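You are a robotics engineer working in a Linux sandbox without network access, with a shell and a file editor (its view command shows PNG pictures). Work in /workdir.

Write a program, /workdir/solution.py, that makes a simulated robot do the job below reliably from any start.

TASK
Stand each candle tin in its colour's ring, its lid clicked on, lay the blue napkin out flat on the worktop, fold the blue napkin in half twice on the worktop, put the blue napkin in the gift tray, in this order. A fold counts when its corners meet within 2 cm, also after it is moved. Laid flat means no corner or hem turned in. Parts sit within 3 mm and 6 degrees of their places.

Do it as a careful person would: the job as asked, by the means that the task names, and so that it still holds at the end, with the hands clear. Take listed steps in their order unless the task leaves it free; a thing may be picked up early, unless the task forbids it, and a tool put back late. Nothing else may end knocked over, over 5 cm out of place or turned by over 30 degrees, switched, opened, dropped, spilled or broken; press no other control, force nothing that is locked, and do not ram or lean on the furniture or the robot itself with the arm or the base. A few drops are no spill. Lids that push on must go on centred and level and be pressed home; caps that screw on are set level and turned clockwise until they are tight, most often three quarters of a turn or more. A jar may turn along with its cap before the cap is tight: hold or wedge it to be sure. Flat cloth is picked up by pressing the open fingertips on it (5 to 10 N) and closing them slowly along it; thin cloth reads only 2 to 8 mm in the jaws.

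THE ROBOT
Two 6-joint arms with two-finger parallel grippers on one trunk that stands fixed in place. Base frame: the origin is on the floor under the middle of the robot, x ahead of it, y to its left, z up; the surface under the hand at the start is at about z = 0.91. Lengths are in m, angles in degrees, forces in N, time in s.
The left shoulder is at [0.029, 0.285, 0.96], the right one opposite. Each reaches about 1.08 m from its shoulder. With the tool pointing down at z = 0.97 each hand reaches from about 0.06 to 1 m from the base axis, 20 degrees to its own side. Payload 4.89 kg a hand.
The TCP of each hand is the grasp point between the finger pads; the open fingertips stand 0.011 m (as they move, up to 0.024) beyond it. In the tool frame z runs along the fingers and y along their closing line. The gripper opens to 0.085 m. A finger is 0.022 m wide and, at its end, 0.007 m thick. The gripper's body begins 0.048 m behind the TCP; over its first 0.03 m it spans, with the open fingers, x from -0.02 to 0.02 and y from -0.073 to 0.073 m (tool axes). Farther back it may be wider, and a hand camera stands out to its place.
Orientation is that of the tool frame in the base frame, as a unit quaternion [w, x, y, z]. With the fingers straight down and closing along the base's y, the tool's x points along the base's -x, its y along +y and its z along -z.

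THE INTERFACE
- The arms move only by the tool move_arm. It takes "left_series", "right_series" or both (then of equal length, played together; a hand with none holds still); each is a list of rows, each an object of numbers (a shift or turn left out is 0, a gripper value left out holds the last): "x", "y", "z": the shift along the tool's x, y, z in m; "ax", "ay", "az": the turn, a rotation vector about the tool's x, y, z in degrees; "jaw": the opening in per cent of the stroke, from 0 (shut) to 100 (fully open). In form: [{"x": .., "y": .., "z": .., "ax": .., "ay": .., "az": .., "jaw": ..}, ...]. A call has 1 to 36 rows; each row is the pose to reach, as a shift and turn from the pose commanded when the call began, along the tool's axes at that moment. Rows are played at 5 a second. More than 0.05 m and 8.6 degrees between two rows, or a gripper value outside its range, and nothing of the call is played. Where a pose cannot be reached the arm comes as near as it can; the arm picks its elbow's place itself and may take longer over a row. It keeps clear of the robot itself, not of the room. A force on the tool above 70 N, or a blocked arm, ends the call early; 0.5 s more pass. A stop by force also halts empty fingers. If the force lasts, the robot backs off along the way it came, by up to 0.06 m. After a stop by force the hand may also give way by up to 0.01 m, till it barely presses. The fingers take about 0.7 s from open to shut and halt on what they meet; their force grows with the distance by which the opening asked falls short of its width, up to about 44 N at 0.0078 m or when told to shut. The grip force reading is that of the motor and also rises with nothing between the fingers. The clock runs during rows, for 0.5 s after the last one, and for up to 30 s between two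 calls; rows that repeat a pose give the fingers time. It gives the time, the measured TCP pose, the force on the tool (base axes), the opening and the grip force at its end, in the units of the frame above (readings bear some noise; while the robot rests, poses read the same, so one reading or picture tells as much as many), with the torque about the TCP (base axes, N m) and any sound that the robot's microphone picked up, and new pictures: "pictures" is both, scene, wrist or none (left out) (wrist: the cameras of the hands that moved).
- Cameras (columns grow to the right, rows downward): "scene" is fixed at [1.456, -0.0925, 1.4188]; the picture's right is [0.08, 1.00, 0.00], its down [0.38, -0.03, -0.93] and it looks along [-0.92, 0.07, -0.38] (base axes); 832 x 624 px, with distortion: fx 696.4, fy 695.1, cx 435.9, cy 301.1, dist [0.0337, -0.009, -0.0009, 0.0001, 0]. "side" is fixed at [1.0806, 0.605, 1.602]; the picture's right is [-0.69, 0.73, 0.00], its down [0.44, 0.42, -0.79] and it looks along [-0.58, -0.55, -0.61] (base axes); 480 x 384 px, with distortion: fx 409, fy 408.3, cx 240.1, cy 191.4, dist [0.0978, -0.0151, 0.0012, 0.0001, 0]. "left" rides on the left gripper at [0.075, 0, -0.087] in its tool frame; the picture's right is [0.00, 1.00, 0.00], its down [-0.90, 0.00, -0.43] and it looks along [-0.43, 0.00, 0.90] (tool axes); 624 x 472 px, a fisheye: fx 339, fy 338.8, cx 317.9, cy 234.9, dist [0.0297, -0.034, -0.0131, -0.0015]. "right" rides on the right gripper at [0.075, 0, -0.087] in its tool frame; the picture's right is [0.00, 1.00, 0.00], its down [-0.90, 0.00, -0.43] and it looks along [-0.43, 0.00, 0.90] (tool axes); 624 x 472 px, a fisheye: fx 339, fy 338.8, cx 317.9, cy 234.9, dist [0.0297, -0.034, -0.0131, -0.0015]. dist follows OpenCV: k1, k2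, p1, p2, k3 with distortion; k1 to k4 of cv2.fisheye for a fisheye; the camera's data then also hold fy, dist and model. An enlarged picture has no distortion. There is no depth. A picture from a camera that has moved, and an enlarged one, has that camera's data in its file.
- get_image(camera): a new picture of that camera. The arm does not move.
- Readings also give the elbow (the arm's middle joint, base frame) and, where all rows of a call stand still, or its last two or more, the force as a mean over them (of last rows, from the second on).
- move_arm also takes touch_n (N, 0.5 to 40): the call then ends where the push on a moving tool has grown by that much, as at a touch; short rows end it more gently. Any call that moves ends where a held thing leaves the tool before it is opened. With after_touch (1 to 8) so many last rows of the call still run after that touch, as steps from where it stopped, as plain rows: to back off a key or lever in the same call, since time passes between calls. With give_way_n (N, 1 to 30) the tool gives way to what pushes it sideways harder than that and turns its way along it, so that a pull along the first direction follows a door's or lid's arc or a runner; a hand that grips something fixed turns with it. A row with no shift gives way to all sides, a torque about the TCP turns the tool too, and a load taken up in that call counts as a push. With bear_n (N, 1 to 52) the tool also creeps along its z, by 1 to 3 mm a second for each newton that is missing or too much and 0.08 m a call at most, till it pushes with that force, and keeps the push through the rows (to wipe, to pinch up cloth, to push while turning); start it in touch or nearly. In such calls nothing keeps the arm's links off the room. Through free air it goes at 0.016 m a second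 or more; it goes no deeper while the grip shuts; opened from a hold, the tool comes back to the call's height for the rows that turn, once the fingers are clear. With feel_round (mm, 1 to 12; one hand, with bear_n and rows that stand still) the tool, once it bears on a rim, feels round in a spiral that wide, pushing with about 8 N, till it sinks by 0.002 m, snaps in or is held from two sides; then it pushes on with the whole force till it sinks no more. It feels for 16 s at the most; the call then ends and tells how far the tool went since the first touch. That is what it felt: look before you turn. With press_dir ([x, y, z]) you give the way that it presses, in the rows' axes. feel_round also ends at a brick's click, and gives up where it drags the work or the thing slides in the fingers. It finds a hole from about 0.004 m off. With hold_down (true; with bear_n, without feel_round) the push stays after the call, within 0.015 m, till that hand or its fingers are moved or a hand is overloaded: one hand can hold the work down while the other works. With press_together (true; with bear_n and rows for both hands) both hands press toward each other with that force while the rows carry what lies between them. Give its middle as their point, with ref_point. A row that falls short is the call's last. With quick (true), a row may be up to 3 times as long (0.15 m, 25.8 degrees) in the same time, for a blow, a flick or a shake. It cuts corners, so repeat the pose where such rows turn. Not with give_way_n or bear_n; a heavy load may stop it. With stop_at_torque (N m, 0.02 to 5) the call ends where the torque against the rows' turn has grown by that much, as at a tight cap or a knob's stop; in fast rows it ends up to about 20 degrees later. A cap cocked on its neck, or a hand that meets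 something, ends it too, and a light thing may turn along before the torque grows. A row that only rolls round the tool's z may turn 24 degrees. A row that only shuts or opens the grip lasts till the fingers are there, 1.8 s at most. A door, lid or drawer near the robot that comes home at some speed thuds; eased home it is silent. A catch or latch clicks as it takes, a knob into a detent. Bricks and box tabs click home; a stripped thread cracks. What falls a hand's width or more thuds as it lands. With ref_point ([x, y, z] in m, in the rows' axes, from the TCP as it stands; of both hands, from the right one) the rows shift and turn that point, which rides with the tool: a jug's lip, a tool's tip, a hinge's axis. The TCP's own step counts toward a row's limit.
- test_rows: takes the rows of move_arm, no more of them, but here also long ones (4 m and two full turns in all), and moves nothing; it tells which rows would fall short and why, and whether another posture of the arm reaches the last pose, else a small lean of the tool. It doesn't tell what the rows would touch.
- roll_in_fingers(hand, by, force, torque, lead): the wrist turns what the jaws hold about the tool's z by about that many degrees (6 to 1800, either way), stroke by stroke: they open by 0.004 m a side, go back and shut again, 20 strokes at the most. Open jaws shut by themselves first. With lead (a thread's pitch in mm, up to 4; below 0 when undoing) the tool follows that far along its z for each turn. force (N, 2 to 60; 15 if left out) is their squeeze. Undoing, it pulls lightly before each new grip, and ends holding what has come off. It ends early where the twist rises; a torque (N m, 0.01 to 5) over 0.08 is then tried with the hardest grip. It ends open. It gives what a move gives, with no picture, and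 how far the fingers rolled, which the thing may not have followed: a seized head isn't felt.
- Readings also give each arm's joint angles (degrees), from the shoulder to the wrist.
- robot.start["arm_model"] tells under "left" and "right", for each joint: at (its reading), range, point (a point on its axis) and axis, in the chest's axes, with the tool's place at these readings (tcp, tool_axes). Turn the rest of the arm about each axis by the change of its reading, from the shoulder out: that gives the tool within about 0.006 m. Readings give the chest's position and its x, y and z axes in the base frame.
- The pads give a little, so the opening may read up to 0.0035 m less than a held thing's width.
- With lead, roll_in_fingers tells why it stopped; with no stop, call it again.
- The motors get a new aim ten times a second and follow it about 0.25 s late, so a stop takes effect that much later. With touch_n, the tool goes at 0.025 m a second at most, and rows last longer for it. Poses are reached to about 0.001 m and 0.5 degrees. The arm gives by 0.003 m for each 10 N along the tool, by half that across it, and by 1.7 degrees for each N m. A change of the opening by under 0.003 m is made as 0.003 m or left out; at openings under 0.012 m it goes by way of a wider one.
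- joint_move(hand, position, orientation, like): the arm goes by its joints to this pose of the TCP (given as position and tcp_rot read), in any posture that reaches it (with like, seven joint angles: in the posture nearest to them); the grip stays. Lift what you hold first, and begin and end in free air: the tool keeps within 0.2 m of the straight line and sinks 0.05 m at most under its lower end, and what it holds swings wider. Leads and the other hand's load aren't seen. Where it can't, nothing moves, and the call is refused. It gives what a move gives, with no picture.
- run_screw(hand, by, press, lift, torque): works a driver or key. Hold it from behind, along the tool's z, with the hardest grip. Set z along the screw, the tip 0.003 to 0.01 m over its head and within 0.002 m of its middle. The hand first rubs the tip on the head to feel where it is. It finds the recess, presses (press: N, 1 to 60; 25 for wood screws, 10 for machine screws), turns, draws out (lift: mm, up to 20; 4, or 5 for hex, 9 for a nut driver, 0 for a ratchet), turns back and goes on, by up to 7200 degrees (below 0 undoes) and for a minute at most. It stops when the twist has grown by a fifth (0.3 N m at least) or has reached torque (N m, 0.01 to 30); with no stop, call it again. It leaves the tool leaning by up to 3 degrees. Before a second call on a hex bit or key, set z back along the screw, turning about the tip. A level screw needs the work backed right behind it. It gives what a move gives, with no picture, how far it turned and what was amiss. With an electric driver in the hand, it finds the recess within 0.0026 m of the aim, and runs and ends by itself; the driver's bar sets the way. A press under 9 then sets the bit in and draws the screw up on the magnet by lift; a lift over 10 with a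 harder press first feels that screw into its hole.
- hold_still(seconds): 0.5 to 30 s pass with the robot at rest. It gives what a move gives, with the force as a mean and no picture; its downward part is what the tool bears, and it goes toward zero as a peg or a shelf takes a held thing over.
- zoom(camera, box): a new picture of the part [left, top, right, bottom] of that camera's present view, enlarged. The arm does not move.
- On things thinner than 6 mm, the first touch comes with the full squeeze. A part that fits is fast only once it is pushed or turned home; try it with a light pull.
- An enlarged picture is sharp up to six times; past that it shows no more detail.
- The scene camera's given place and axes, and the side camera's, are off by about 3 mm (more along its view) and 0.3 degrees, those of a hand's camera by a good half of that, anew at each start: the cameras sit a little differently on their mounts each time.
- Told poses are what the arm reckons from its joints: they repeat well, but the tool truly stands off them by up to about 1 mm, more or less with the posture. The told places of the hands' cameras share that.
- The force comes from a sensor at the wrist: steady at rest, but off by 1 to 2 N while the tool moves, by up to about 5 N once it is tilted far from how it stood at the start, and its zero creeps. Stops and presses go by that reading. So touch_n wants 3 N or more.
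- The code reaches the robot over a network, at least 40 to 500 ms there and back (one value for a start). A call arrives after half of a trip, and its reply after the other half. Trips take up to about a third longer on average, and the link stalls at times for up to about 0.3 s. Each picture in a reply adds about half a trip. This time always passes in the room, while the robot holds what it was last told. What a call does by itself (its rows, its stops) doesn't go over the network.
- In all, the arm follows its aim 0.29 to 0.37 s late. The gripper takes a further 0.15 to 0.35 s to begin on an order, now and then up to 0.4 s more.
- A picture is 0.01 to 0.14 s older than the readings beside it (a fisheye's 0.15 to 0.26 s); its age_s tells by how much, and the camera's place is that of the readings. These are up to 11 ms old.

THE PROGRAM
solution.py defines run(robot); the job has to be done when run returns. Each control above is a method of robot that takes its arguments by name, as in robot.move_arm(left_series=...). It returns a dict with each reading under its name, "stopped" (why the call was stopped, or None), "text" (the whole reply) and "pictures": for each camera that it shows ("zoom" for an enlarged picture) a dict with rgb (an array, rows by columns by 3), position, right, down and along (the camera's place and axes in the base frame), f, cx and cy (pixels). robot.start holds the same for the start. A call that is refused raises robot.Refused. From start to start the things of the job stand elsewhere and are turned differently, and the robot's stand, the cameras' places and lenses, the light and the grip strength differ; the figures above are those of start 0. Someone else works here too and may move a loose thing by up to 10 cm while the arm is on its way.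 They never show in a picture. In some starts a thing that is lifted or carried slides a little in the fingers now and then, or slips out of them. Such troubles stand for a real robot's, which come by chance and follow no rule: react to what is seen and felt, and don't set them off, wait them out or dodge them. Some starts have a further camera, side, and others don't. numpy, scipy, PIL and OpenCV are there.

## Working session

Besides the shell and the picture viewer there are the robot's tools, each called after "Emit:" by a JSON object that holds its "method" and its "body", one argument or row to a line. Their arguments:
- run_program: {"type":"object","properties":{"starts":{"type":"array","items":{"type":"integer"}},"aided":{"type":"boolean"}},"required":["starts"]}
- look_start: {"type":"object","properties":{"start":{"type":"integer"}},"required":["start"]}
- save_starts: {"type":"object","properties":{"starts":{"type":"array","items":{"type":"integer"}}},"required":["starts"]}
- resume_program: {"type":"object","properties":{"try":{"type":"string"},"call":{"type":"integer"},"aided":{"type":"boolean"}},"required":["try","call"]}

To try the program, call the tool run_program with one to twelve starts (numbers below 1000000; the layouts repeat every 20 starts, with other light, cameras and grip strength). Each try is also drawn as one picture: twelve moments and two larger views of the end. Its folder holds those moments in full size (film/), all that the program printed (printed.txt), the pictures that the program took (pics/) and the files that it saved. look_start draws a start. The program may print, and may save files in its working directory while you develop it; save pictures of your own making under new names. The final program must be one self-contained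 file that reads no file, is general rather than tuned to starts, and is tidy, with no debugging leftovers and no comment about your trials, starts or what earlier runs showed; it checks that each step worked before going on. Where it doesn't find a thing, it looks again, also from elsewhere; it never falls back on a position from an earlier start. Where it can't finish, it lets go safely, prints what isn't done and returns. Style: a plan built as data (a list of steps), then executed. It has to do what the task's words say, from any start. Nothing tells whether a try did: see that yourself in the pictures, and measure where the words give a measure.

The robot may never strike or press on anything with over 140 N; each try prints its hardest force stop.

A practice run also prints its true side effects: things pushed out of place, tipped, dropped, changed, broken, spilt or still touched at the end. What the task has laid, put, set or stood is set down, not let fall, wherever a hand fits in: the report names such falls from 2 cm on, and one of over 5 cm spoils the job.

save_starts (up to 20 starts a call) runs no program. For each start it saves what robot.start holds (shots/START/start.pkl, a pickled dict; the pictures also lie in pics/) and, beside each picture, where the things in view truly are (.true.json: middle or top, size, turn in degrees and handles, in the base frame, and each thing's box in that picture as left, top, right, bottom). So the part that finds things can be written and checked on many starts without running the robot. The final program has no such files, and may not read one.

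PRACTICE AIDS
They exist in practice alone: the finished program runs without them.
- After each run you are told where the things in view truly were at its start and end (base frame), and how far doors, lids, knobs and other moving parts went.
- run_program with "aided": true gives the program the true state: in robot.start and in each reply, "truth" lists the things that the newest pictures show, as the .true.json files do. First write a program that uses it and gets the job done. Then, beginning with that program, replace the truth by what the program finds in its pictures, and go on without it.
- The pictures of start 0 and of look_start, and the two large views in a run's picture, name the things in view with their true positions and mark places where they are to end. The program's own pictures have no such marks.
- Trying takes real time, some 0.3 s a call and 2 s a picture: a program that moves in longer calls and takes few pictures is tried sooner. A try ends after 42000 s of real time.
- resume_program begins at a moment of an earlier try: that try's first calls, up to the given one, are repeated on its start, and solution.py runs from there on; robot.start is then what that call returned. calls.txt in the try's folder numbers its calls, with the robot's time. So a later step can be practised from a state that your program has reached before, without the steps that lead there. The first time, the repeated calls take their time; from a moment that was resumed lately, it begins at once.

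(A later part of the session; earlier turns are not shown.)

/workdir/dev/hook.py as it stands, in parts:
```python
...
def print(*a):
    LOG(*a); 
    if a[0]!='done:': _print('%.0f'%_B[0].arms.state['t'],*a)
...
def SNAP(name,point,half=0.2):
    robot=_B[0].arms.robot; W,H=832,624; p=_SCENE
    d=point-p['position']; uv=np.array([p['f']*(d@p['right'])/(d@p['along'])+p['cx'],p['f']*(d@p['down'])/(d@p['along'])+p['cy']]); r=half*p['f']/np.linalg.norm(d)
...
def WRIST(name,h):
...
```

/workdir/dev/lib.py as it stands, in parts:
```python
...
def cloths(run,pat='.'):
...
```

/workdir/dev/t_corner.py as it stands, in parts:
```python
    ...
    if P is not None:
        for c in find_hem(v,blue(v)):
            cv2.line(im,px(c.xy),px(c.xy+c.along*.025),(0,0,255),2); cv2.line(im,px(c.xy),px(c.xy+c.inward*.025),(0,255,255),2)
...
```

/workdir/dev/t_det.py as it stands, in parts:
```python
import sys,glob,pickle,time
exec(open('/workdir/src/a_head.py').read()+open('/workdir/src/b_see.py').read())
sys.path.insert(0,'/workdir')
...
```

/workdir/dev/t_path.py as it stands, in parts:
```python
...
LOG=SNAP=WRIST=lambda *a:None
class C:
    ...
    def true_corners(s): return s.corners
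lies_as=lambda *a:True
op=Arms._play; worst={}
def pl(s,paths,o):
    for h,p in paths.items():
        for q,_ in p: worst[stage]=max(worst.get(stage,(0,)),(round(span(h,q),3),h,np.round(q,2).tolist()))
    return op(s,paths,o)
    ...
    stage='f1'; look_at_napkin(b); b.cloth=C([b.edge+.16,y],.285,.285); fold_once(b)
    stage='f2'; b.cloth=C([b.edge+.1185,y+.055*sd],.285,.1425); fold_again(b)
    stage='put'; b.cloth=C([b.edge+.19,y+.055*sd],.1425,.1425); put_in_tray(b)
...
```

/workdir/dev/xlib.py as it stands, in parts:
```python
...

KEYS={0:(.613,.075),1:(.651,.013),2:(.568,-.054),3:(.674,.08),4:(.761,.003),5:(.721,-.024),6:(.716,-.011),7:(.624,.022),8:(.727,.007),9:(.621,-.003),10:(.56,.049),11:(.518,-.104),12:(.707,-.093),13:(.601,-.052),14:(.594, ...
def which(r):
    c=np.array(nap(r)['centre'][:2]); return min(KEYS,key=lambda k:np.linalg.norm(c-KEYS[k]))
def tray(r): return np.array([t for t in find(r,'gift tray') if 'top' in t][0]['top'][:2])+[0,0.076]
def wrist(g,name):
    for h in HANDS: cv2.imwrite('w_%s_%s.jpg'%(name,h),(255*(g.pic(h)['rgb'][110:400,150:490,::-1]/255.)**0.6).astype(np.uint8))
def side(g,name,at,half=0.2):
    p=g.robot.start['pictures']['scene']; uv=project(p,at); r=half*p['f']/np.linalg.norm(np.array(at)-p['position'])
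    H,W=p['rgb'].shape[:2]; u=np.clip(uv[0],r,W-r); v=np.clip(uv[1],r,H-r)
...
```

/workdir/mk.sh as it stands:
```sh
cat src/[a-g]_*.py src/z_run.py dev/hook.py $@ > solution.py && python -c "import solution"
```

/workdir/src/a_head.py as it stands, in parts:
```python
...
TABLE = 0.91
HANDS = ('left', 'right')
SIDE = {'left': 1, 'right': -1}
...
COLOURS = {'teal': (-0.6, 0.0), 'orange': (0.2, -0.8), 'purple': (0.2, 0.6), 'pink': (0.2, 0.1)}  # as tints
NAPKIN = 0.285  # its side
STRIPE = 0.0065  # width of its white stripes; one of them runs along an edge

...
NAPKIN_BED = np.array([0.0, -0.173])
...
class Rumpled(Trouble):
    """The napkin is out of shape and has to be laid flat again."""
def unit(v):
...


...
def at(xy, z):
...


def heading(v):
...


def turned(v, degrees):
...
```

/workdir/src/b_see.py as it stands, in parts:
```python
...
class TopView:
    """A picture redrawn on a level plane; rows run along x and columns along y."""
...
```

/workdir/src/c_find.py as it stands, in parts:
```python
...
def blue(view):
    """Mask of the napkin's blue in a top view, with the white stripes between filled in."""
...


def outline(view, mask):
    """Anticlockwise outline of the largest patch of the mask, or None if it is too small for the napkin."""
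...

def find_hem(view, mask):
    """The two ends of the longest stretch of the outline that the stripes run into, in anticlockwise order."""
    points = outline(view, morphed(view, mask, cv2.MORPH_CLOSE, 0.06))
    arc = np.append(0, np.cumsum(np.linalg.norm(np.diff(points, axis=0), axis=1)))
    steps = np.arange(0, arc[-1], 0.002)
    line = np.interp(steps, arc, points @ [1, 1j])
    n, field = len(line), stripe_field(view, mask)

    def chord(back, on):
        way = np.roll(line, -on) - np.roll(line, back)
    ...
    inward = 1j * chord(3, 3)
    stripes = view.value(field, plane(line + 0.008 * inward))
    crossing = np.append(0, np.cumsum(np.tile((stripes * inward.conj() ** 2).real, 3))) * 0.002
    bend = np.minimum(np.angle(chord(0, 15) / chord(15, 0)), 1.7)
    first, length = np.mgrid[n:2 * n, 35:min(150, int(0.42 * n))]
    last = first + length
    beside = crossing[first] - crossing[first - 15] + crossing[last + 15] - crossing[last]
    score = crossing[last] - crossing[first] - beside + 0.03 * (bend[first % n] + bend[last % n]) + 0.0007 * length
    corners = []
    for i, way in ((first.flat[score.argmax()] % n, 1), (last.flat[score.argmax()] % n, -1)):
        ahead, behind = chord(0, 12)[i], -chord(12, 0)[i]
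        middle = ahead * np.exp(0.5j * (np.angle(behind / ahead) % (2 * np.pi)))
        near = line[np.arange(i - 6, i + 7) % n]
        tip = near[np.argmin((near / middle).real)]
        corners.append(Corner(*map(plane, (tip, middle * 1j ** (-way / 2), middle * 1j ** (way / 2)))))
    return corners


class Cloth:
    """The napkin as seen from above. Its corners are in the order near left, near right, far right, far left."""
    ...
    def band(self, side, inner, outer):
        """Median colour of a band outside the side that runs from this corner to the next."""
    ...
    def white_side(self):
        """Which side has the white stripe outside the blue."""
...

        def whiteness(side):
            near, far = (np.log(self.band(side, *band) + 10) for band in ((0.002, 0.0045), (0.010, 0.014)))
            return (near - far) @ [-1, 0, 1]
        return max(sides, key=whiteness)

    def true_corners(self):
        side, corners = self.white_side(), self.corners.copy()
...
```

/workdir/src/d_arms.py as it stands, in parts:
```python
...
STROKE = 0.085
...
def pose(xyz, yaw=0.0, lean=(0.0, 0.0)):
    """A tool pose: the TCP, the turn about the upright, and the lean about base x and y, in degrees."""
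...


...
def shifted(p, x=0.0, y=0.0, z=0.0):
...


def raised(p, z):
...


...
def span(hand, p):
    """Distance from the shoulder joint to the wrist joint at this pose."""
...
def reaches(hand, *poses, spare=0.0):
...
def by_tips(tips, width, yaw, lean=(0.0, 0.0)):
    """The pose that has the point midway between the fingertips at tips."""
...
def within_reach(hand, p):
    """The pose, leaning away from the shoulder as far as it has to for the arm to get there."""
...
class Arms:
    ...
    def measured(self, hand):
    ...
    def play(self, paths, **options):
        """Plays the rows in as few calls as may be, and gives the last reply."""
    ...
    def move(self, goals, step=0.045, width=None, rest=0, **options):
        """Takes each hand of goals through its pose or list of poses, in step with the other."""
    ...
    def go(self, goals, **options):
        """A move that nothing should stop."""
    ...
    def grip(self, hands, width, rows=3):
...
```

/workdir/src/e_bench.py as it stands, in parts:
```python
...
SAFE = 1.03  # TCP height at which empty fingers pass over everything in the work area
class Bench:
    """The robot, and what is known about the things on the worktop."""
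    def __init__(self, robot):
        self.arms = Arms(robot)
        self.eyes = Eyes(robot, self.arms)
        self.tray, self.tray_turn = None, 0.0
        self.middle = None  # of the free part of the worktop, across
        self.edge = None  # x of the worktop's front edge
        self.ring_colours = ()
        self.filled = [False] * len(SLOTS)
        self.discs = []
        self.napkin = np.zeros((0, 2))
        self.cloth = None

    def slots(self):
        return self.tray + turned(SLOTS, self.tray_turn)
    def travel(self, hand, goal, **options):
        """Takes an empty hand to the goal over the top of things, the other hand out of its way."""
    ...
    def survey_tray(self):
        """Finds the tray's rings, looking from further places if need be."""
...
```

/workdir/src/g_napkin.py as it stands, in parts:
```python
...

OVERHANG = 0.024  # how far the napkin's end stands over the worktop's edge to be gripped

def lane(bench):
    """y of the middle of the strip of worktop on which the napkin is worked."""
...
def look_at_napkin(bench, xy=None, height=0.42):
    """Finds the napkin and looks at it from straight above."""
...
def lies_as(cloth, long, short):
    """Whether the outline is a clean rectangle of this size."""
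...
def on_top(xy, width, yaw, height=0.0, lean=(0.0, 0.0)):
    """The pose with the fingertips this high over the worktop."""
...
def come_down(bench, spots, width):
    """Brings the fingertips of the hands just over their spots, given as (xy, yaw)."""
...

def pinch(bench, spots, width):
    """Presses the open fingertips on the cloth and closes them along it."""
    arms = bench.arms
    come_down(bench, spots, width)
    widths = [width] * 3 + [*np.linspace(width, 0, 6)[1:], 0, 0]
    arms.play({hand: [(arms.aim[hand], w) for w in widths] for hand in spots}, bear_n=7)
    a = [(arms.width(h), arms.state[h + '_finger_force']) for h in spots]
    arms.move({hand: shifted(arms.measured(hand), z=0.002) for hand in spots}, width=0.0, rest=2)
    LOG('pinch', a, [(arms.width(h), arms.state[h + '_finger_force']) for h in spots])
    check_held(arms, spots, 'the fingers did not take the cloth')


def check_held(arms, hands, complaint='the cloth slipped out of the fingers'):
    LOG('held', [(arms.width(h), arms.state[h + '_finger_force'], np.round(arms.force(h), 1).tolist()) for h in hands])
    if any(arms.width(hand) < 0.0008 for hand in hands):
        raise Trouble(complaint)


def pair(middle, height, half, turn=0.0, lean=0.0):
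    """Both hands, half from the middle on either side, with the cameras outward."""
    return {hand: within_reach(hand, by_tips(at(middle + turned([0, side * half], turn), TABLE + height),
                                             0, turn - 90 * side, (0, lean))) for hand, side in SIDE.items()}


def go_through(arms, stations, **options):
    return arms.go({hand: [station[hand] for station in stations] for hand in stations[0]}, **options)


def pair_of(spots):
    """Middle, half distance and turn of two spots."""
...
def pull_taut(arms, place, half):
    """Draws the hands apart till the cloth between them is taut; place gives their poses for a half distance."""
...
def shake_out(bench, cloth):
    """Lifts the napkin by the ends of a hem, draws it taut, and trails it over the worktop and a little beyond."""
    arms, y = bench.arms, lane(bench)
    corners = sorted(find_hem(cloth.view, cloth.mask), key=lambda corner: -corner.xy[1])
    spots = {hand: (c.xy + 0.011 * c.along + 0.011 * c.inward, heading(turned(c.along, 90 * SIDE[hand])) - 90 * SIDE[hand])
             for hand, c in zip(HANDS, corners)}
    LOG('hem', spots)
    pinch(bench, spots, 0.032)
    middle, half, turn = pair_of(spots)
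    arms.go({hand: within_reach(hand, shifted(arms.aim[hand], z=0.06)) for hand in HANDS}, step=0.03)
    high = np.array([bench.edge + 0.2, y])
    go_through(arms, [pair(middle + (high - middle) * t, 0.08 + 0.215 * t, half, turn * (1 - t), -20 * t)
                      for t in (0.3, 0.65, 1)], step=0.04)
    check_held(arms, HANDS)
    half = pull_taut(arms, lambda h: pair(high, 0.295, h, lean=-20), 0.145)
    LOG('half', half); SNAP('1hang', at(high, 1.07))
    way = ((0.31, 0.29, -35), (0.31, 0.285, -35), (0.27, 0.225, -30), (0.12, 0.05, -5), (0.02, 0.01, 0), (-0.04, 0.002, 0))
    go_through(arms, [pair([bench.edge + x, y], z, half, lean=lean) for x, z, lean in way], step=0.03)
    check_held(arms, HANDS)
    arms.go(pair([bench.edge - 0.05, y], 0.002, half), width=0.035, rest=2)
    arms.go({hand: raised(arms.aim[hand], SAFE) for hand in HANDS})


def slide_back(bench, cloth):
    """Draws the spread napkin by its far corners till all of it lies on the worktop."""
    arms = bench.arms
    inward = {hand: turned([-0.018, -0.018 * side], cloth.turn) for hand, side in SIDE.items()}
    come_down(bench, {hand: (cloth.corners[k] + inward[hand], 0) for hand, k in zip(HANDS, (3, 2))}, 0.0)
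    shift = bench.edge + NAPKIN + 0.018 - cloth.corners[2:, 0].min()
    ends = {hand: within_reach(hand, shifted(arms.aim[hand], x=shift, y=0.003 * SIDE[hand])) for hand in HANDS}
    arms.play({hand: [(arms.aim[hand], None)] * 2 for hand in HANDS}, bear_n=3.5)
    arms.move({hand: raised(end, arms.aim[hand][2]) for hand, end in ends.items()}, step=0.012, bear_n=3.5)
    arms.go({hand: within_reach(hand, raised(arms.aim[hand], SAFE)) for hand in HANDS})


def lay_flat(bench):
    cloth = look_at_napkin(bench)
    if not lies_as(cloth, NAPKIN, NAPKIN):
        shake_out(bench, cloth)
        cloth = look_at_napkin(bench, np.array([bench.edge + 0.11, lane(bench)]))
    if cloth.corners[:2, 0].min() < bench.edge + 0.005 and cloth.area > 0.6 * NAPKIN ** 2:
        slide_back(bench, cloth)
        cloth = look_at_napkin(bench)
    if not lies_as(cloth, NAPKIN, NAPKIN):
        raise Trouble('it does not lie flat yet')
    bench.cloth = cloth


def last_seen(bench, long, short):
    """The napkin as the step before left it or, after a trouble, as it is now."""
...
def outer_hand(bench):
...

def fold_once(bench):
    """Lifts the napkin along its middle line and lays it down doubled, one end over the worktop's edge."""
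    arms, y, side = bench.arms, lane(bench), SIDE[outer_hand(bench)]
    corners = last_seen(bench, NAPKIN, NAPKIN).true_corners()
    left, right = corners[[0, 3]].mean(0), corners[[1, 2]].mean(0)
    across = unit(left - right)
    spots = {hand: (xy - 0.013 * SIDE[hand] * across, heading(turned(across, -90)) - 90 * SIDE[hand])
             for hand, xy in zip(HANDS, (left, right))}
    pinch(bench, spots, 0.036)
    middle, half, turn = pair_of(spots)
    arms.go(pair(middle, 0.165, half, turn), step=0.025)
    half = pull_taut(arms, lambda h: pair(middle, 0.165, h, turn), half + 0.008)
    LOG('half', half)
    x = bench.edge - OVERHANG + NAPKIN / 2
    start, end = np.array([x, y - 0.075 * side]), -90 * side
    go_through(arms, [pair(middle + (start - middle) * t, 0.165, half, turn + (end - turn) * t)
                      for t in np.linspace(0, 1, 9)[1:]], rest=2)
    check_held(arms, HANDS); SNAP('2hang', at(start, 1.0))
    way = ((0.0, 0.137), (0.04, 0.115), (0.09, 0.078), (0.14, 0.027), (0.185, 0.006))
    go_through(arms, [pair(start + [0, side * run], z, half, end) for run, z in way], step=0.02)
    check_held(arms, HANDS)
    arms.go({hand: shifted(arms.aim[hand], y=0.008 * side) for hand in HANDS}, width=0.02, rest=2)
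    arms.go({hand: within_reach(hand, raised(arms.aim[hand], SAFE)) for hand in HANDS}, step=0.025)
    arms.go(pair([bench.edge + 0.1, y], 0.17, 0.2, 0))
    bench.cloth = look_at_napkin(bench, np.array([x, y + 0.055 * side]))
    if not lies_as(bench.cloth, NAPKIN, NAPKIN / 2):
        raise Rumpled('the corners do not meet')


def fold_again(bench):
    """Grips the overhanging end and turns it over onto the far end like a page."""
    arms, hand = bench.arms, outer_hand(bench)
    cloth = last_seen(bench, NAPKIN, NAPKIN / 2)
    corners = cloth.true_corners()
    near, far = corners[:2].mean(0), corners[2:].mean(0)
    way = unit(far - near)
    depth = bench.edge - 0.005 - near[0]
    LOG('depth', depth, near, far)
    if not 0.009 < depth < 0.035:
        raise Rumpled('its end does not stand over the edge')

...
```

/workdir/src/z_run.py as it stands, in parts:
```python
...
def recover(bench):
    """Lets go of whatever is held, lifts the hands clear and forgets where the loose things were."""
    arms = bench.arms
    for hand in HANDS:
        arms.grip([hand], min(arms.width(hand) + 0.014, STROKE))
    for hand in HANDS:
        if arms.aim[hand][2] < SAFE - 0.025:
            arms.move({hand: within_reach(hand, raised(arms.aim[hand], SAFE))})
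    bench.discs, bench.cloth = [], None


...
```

View /workdir/v/t.jpg

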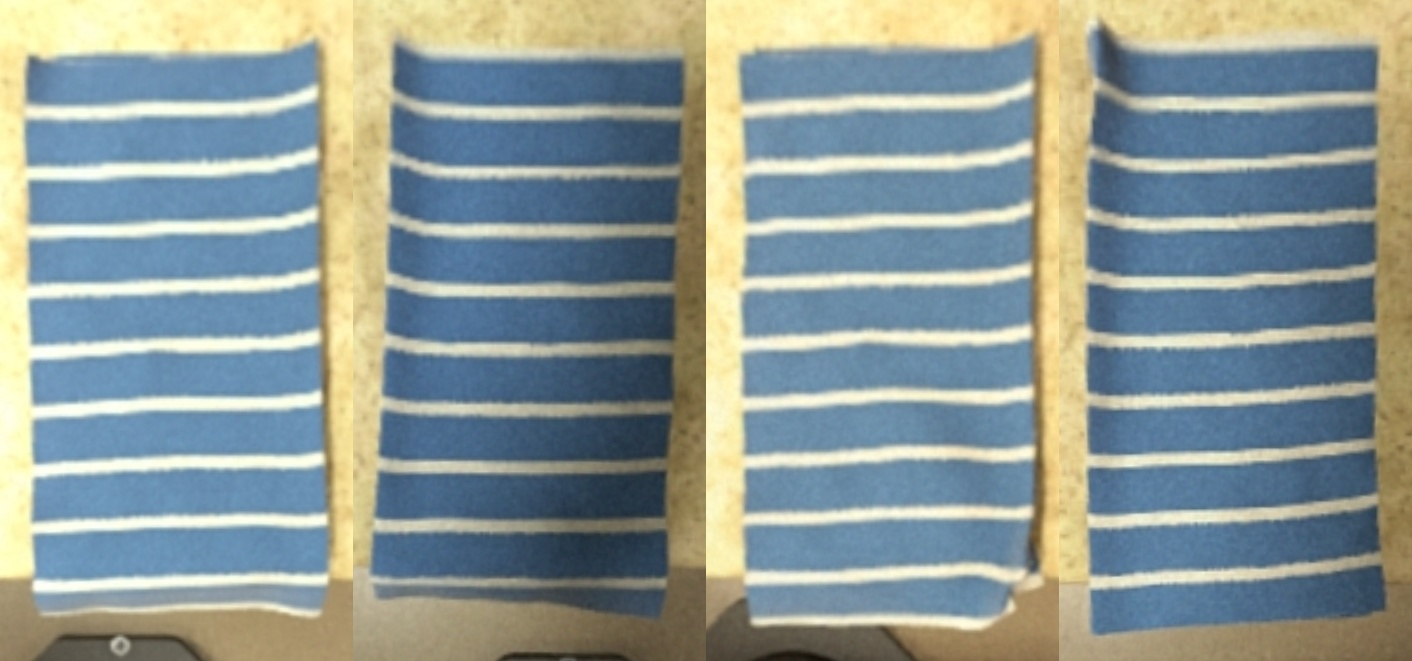

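```bash
cd /workdir && python - <<'E'
s=open('src/a_head.py').read()
s=s.replace("NAPKIN = 0.285","NAPKIN = 0.29").replace("STRIPE = 0.0065","STRIPE = 0.007")
open('src/a_head.py','w').write(s)
s=open('src/c_find.py').read()
s=s.replace('''        def whiteness(side):
            near, far = (np.log(self.band(side, *band) + 10) for band in ((0.002, 0.0045), (0.010, 0.014)))
            return (near - far) @ [-1, 0, 1]
        return max(sides, key=whiteness)
''','''        def whiteness(side):
            near, far = (np.log(self.band(side, *band) + 10) for band in ((0.0045, 0.0065), (0.011, 0.015)))
            return (near - far) @ [-1, 0, 1]
        # The near side has the floor behind it, so it is judged by the far side alone.
        return max(sides, key=lambda side: whiteness(side) if side else 0.09)
''')
s=s.replace('''def find_hem(view, mask):
    """The two ends of the longest stretch of the outline that the stripes run into, in anticlockwise order."""''','''def find_hem(view, mask, facing):
    """The two ends of the longest stretch of the outline that the stripes run into.
    Of two such stretches, the one facing the given way is preferred."""''')
s=s.replace('''    corners = []
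    for i, way in ((first''','''    score += 0.25 * (1j * (line[first % n] - line[last % n]) * complex(*facing).conjugate()).real
    corners = []
    for i, way in ((first''')
open('src/c_find.py','w').write(s)
s=open('src/e_bench.py').read()
s=s.replace("        self.cloth = None\n","        self.cloth = None\n        self.hem_faces = (0, 0)  # the way that the napkin's loose hem was left, if known\n")
open('src/e_bench.py','w').write(s)

s=open('src/g_napkin.py').read()
def sub(a,b):
    global s
    assert s.count(a)==1,a
    s=s.replace(a,b)
def between(a,b,new):
    global s
    i=s.index(a); j=s.index(b,i) if b else len(s); s=s[:i]+new+s[j:]
sub("OVERHANG = 0.024 ","OVERHANG = 0.016 ")
between("def pinch(","def check_held",'''def pinch(bench, spots, width, toward=(0.0, 0.0)):
    """Presses the open fingertips on the cloth and closes them along it.
    With toward, the finger on that side stays where it is and the other one comes to it."""
    arms = bench.arms
    come_down(bench, spots, width)
    closing = np.linspace(width, 0, 6 + 4 * any(toward))
    widths = [width, width, *closing, 0, 0]
    gone = [(width - w) / 2 for w in [width] + widths[:-1]]
    arms.play({hand: [(shifted(arms.aim[hand], *np.multiply(toward, run)), w) for run, w in zip(gone, widths)]
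               for hand in spots}, bear_n=7)
    arms.move({hand: shifted(arms.measured(hand), z=0.002) for hand in spots}, width=0.0, rest=2)
    check_held(arms, spots, 'the fingers did not take the cloth')


def holds_cloth(arms, hand):
    return 0.0008 < arms.width(hand) < 0.0135


''')
sub("    if any(arms.width(hand) < 0.0008 for hand in hands):","    if not all(holds_cloth(arms, hand) for hand in hands):")
between("def pair(","def go_through",'''def pair(middle, height, half, turn=0.0, lean=0.0):
    """Both hands, half from the middle on either side, cameras outward, leaning about the line between them."""
    return {hand: within_reach(hand, by_tips(at(middle + turned([0, side * half], turn), TABLE + height),
                                             0, turn - 90 * side, turned([0, lean], turn)))
            for hand, side in SIDE.items()}


''')
sub("find_hem(cloth.view, cloth.mask)","find_hem(cloth.view, cloth.mask, bench.hem_faces)")
sub("    LOG('half', half); SNAP('1hang', at(high, 1.07))\n","    LOG('half', half)\n    bench.hem_faces = (1, 0)\n")
sub("(0.02, 0.01, 0), (-0.04, 0.002, 0))","(0.03, 0.01, 0), (-0.008, 0.006, 0))")
sub("(0.31, 0.29, -35), (0.31, 0.285, -35), (0.27, 0.225, -30)","(0.32, 0.29, -35), (0.32, 0.285, -35), (0.28, 0.225, -30)")
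sub("pair([bench.edge - 0.05, y], 0.002, half), width=0.035, rest=2)","pair([bench.edge - 0.02, y], 0.006, half), width=0.03, rest=2)")
between("    shift = bench.edge + NAPKIN","    arms.play({hand: [(arms.aim[hand], None)] * 2",'''    ends = {hand: shifted(arms.aim[hand], bench.edge + NAPKIN + 0.024 - cloth.corners[k, 0], 0.002 * SIDE[hand])
            for hand, k in zip(HANDS, (3, 2))}
''')
sub("{hand: raised(end, arms.aim[hand][2]) for hand, end in ends.items()}, step=0.012, bear_n=3.5)","{hand: within_reach(hand, raised(end, arms.aim[hand][2])) for hand, end in ends.items()},\n              step=0.01, rest=1, bear_n=3.5)")
sub("np.array([bench.edge + 0.11, lane(bench)])","np.array([bench.edge + 0.13, lane(bench)])")
between("def fold_once","",'''def fold_once(bench):
    """Lifts the napkin along its middle line and lays it down doubled, one end over the worktop's edge."""
    arms, y, side = bench.arms, lane(bench), SIDE[outer_hand(bench)]
    corners = last_seen(bench, NAPKIN, NAPKIN).true_corners()
    left, right = corners[[0, 3]].mean(0), corners[[1, 2]].mean(0)
    across, inset = unit(left - right), 0.012
    spots = {hand: (xy - inset * SIDE[hand] * across, heading(turned(across, -90)) - 90 * SIDE[hand])
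             for hand, xy in zip(HANDS, (left, right))}
    pinch(bench, spots, V['w'])
    middle, half, turn = pair_of(spots)
    arms.go(pair(middle, 0.17, half, turn), step=0.025)
    half = pull_taut(arms, lambda h: pair(middle, 0.17, h, turn), half + 0.008)
    LOG('half', half)
    start, end = np.array([bench.edge - OVERHANG + inset + 0.002 + half, y + 0.01 - 0.085 * side]), -90 * side
    go_through(arms, [pair(middle + (start - middle) * t, 0.17, half, turn + (end - turn) * t)
                      for t in np.linspace(0, 1, 9)[1:]], rest=2)
    check_held(arms, HANDS)

    def along(run, z, lean):
        return pair(start + [0, side * run], z, half, end, lean * V['lean'] / 40)

    way = ((0.0, 0.145, 0), (0.04, 0.122, -10), (0.09, 0.083, -25), (0.14, 0.035, -40), (0.19, 0.012, -40))
    go_through(arms, [along(*stop) for stop in way], step=0.02)
    check_held(arms, HANDS); WRIST('1laid', 'left')
    bench.hem_faces = (0, -side)
    arms.go(along(0.19, 0.016, -40), width=0.014, rest=2)
    go_through(arms, [along(0.215, 0.03, -40), along(0.215, 0.09, -20)], step=0.015)
    arms.go(pair([bench.edge + 0.1, y], 0.17, 0.2, 0))
    bench.cloth = look_at_napkin(bench, start + [0, 0.13 * side])
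    if not lies_as(bench.cloth, NAPKIN, NAPKIN / 2):
        raise Rumpled('the corners do not meet')


def fold_again(bench):
    """Grips the overhanging end and turns it over onto the far end like a page."""
    arms = bench.arms
    corners = last_seen(bench, NAPKIN, NAPKIN / 2).true_corners()
    near, far = corners[:2].mean(0), corners[2:].mean(0)
    hand, way = 'left' if far[1] > 0 else 'right', unit(far - near)
    near = far - NAPKIN * way
    depth = (bench.edge + 0.001 - near[0]) / way[0]
    LOG('depth', depth, near, far)
    if not 0.008 < depth < 0.04 or way[0] < 0.95:
        raise Rumpled('its end does not stand over the edge')

    def held(run, z, lean, width=0.0):
        return by_tips(at(near + way * run, TABLE + z), width, heading(way) - 90 * SIDE[hand], turned(way, 90) * lean)

    def under(run, z, width):
        """The same, by the tip of the lower finger."""
        return held(depth + run + width / 2 * np.cos(np.radians(60)), z + width / 2 * np.sin(np.radians(60)), -60, width)

    bench.travel(hand, under(-0.06, 0.06, 0.06), width=0.06)
    arms.go({hand: [under(-0.05, -0.036, 0.06), under(-0.022, -0.036, 0.06)]}, step=0.02)
    arms.move({hand: under(-0.008, -0.036, 0.06)}, step=0.005, touch_n=8); WRIST('3open', hand)
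    rise = [(under(-0.009, z, w), w) for z, w in zip(np.linspace(-0.032, -0.008, 6), np.linspace(0.055, 0.03, 6))]
    arms.play({hand: rise + [(rise[-1][0], w) for w in (0.03, 0.02, 0.01, 0, 0, 0, 0)]})
    WRIST('4shut', hand); check_held(arms, [hand], 'the fingers did not take the cloth')
    flap, stations = NAPKIN / 2 - depth, []
    last = next((lean for lean in range(40, 0, -5) if reaches(hand, held(NAPKIN + 0.012, 0.03, lean))), 0)
    for angle in np.radians(np.arange(15, 181, 15)):
        lean = min(-60 + 0.8 * np.degrees(angle), last)
        run = min(NAPKIN / 2 - flap * np.cos(angle), NAPKIN - depth - 0.011)
        stations.append(held(run, 0.011 + 0.8 * flap * np.sin(angle), lean))
    arms.go({hand: stations}, step=0.02)
    check_held(arms, [hand]); LOG('last lean', last)
    arms.go({hand: held(NAPKIN - depth - 0.008, 0.015, last, 0.014)}, width=0.014, rest=2)
    arms.go({hand: held(NAPKIN + 0.008, 0.03, last, 0.014)}, step=0.01)
    arms.go({hand: within_reach(hand, pose(at(far, SAFE), arms.aim[hand][3]))})
    bench.cloth = look_at_napkin(bench, far - way * NAPKIN / 4, 0.3)
    if not lies_as(bench.cloth, NAPKIN / 2, NAPKIN / 2):
        raise Rumpled('the corners do not meet')


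def put_in_tray(bench):
    """Takes the folded napkin by its crease, turns it on the worktop and trails it over the rim into the tray."""
    arms = bench.arms
    cloth = last_seen(bench, NAPKIN / 2, NAPKIN / 2)
    bench.survey_tray()
    bed = bench.tray + turned(NAPKIN_BED, bench.tray_turn)
    way, width, bite = turned([1, 0], cloth.turn), 0.042, 0.032
    crease = cloth.corners[:2].mean(0)
    pinch(bench, {'left': (crease + (bite - width / 2) * way, cloth.turn + 90)}, width, toward=way)
    lead = NAPKIN / 4 - bite + 0.005

    def drawn(centre, yaw, z):
        return within_reach('left', on_top(centre + turned([0, lead], yaw), 0, yaw, z))

    start = np.array([bed[0], min(cloth.centre[1], bed[1] - 0.22)])
    arms.go({'left': [drawn(cloth.centre + (start - cloth.centre) * t, cloth.turn + 90 - (cloth.turn + 90 - bench.tray_turn) * t, 0.012)
                      for t in np.linspace(0, 1, 13)]}, step=0.02)
    check_held(arms, ['left']); SNAP('7turned', at(start, .92), .13)
    way = ((-0.19, 0.045), (-0.14, 0.065), (-0.08, 0.065), (-0.03, 0.035), (0.0, 0.016))
    arms.go({'left': [drawn(bed + turned([0, run], bench.tray_turn), bench.tray_turn, z) for run, z in way]}, step=0.02)
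    check_held(arms, ['left']); SNAP('8in', at(bed, .92), .13)
    arms.play({'left': [(shifted(arms.aim['left'], y=run), w) for run, w in ((0, 0.02), (0.005, 0.03), (0.01, 0.03), (0.01, 0.03))]})
    arms.go({'left': raised(shifted(arms.aim['left'], y=0.005), SAFE)}, step=0.02)
    cloth = look_at_napkin(bench, bed, 0.3)
    LOG('in bed', np.round(cloth.centre - bed, 3))


def lay_down(bench, hands):
    """Trails the cloth that these hands hold down onto the middle of the worktop."""
    arms = bench.arms
    middle = np.mean([arms.aim[hand][:3] for hand in hands], axis=0)
    height = max(middle[2] - TABLE, 0.1)
    for other in set(HANDS) - set(hands):
        arms.move({other: [raised(arms.aim[other], TABLE + height), pose((0.5, lane(bench) + 0.45 * SIDE[other], 1.2))]})
    for x, y, z in ((middle[0], middle[1], height), (bench.edge + 0.1 + 0.6 * height, lane(bench), height),
                    (bench.edge + 0.1, lane(bench), 0.04)):
        shift = np.array([x, y, TABLE + z]) - middle
        arms.move({hand: within_reach(hand, pose(arms.aim[hand][:3] + shift, arms.aim[hand][3])) for hand in hands}, step=0.03)
        middle = np.mean([arms.aim[hand][:3] for hand in hands], axis=0)
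    bench.hem_faces = (1, 0)
''')
open('src/g_napkin.py','w').write(s)
s=open('src/z_run.py').read()
sub('''    for hand in HANDS:
        arms.grip([hand], min(arms.width(hand) + 0.014, STROKE))
''','''    holding = [hand for hand in HANDS if holds_cloth(arms, hand)]
    if any(arms.aim[hand][2] > TABLE + 0.05 for hand in holding):
        lay_down(bench, holding)
    for hand in HANDS:
        arms.grip([hand], min(arms.width(hand) + 0.02, STROKE))
''')
open('src/z_run.py','w').write(s)
s=open('dev/naponly.py').read()
s+='''
KEYS={0:(.613,.075),1:(.651,.013),2:(.568,-.054),3:(.674,.08),4:(.761,.003),5:(.721,-.024),6:(.716,-.011),7:(.624,.022),8:(.727,.007),9:(.621,-.003),10:(.56,.049),11:(.518,-.104),12:(.707,-.093),13:(.601,-.052),14:(.594,-.102),15:(.684,-.038),16:(.621,.135),17:(.576,.012),18:(.61,.111),19:(.697,-.095)}
V={}
_run3=run
def run(robot):
    c=np.array([t for t in robot.start['truth'] if t['name']=='blue napkin'][0]['centre'][:2]); k=min(KEYS,key=lambda k:np.linalg.norm(c-KEYS[k]))
    V.update(w=.026 if k in (3,8,11,14) else .034,lean=40); _run3(robot); LOG(V)
'''
open('dev/naponly.py','w').write(s)
s=open('dev/t_path.py').read()
s=s.replace("lies_as=lambda","V=dict(w=.03,lean=40); Bench.survey_tray=lambda s:None\nlies_as=lambda").replace("C([b.edge+.1185,y+.055*sd],.285,.1425)","C([b.edge+.129,y+.055*sd],.29,.145)").replace("round(span(h,q),3)","round(float(span(h,q)),3)")
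open('dev/t_path.py','w').write(s)
E
sed -i 's/find_hem(v,blue(v))/find_hem(v,blue(v),(0,0))/' dev/t_corner.py; python dev/t_path.py; python - <<'E'
exec(open('/workdir/dev/lib.py').read())
for d,q,p,c,t in cloths('010',r"open (1.0|0.9)|fold_once"):
    v=TopView(p,c,.3,TABLE+.002); m=blue(v)*(v.xy[...,0]>c[0]-.19); C=Cloth(v,m,outline(v,m))
    w=lambda side: float(np.round((np.log(C.band(side,.0045,.0065)+10)-np.log(C.band(side,.011,.015)+10))@[-1,0,1],2))
    print(d[-3:],q,C.white_side(),[w(k) for k in ((1,3) if C.area>.06 else (2,))],end='; ')
    if q==12 and d[-3:] in('100','102'): print([[np.round(k.xy,2).tolist() for k in find_hem(v,m,f)] for f in ((0,1),(0,-1))])
E
./mk.sh dev/naponly.py
```

```text
0 124 52 {'shake': 0.762, 'slide': 0.762, 'f1': 0.806, 'f2': 0.794, 'put': 0.696}
4 124 52 {'shake': 0.786, 'slide': 0.809, 'f1': 0.81, 'f2': 0.792, 'put': 0.775}
5 126 52 {'shake': 0.782, 'slide': 0.8, 'f1': 0.81, 'f2': 0.801, 'put': 0.765}
8 125 52 {'shake': 0.762, 'slide': 0.805, 'f1': 0.81, 'f2': 0.803, 'put': 0.758}
11 125 52 {'shake': 0.693, 'slide': 0.693, 'f1': 0.8, 'f2': 0.756, 'put': 0.657}
18 124 52 {'shake': 0.713, 'slide': 0.722, 'f1': 0.807, 'f2': 0.795, 'put': 0.641}
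19 125 52 {'shake': 0.785, 'slide': 0.791, 'f1': 0.808, 'f2': 0.786, 'put': 0.751}
100 11 3 [-0.0, 0.18]; 100 12 2 [0.2]; [[[0.72, 0.19], [0.45, 0.19]], [[0.44, 0.05], [0.72, 0.05]]]
100 18 1 [0.25, 0.03]; 100 19 0 [0.02]; 102 11 3 [0.05, 0.19]; 102 12 0 [0.05]; [[[0.67, -0.02], [0.4, -0.03]], [[0.4, -0.16], [0.68, -0.16]]]
105 11 3 [0.08, 0.16]; 105 12 0 [0.05]; 109 11 3 [-0.0, 0.16]; 109 12 2 [0.22]; 111 12 3 [0.03, 0.12]; 111 13 0 [0.07]; 113 11 3 [-0.05, 0.15]; 113 12 0 [0.03]; 113 20 3 [0.06, 0.19]; 113 21 0 [0.03]; 116 11 3 [0.04, 0.17]; 116 12 2 [0.25]; 119 11 3 [0.05, 0.15]; 119 12 0 [0.08]; 
```

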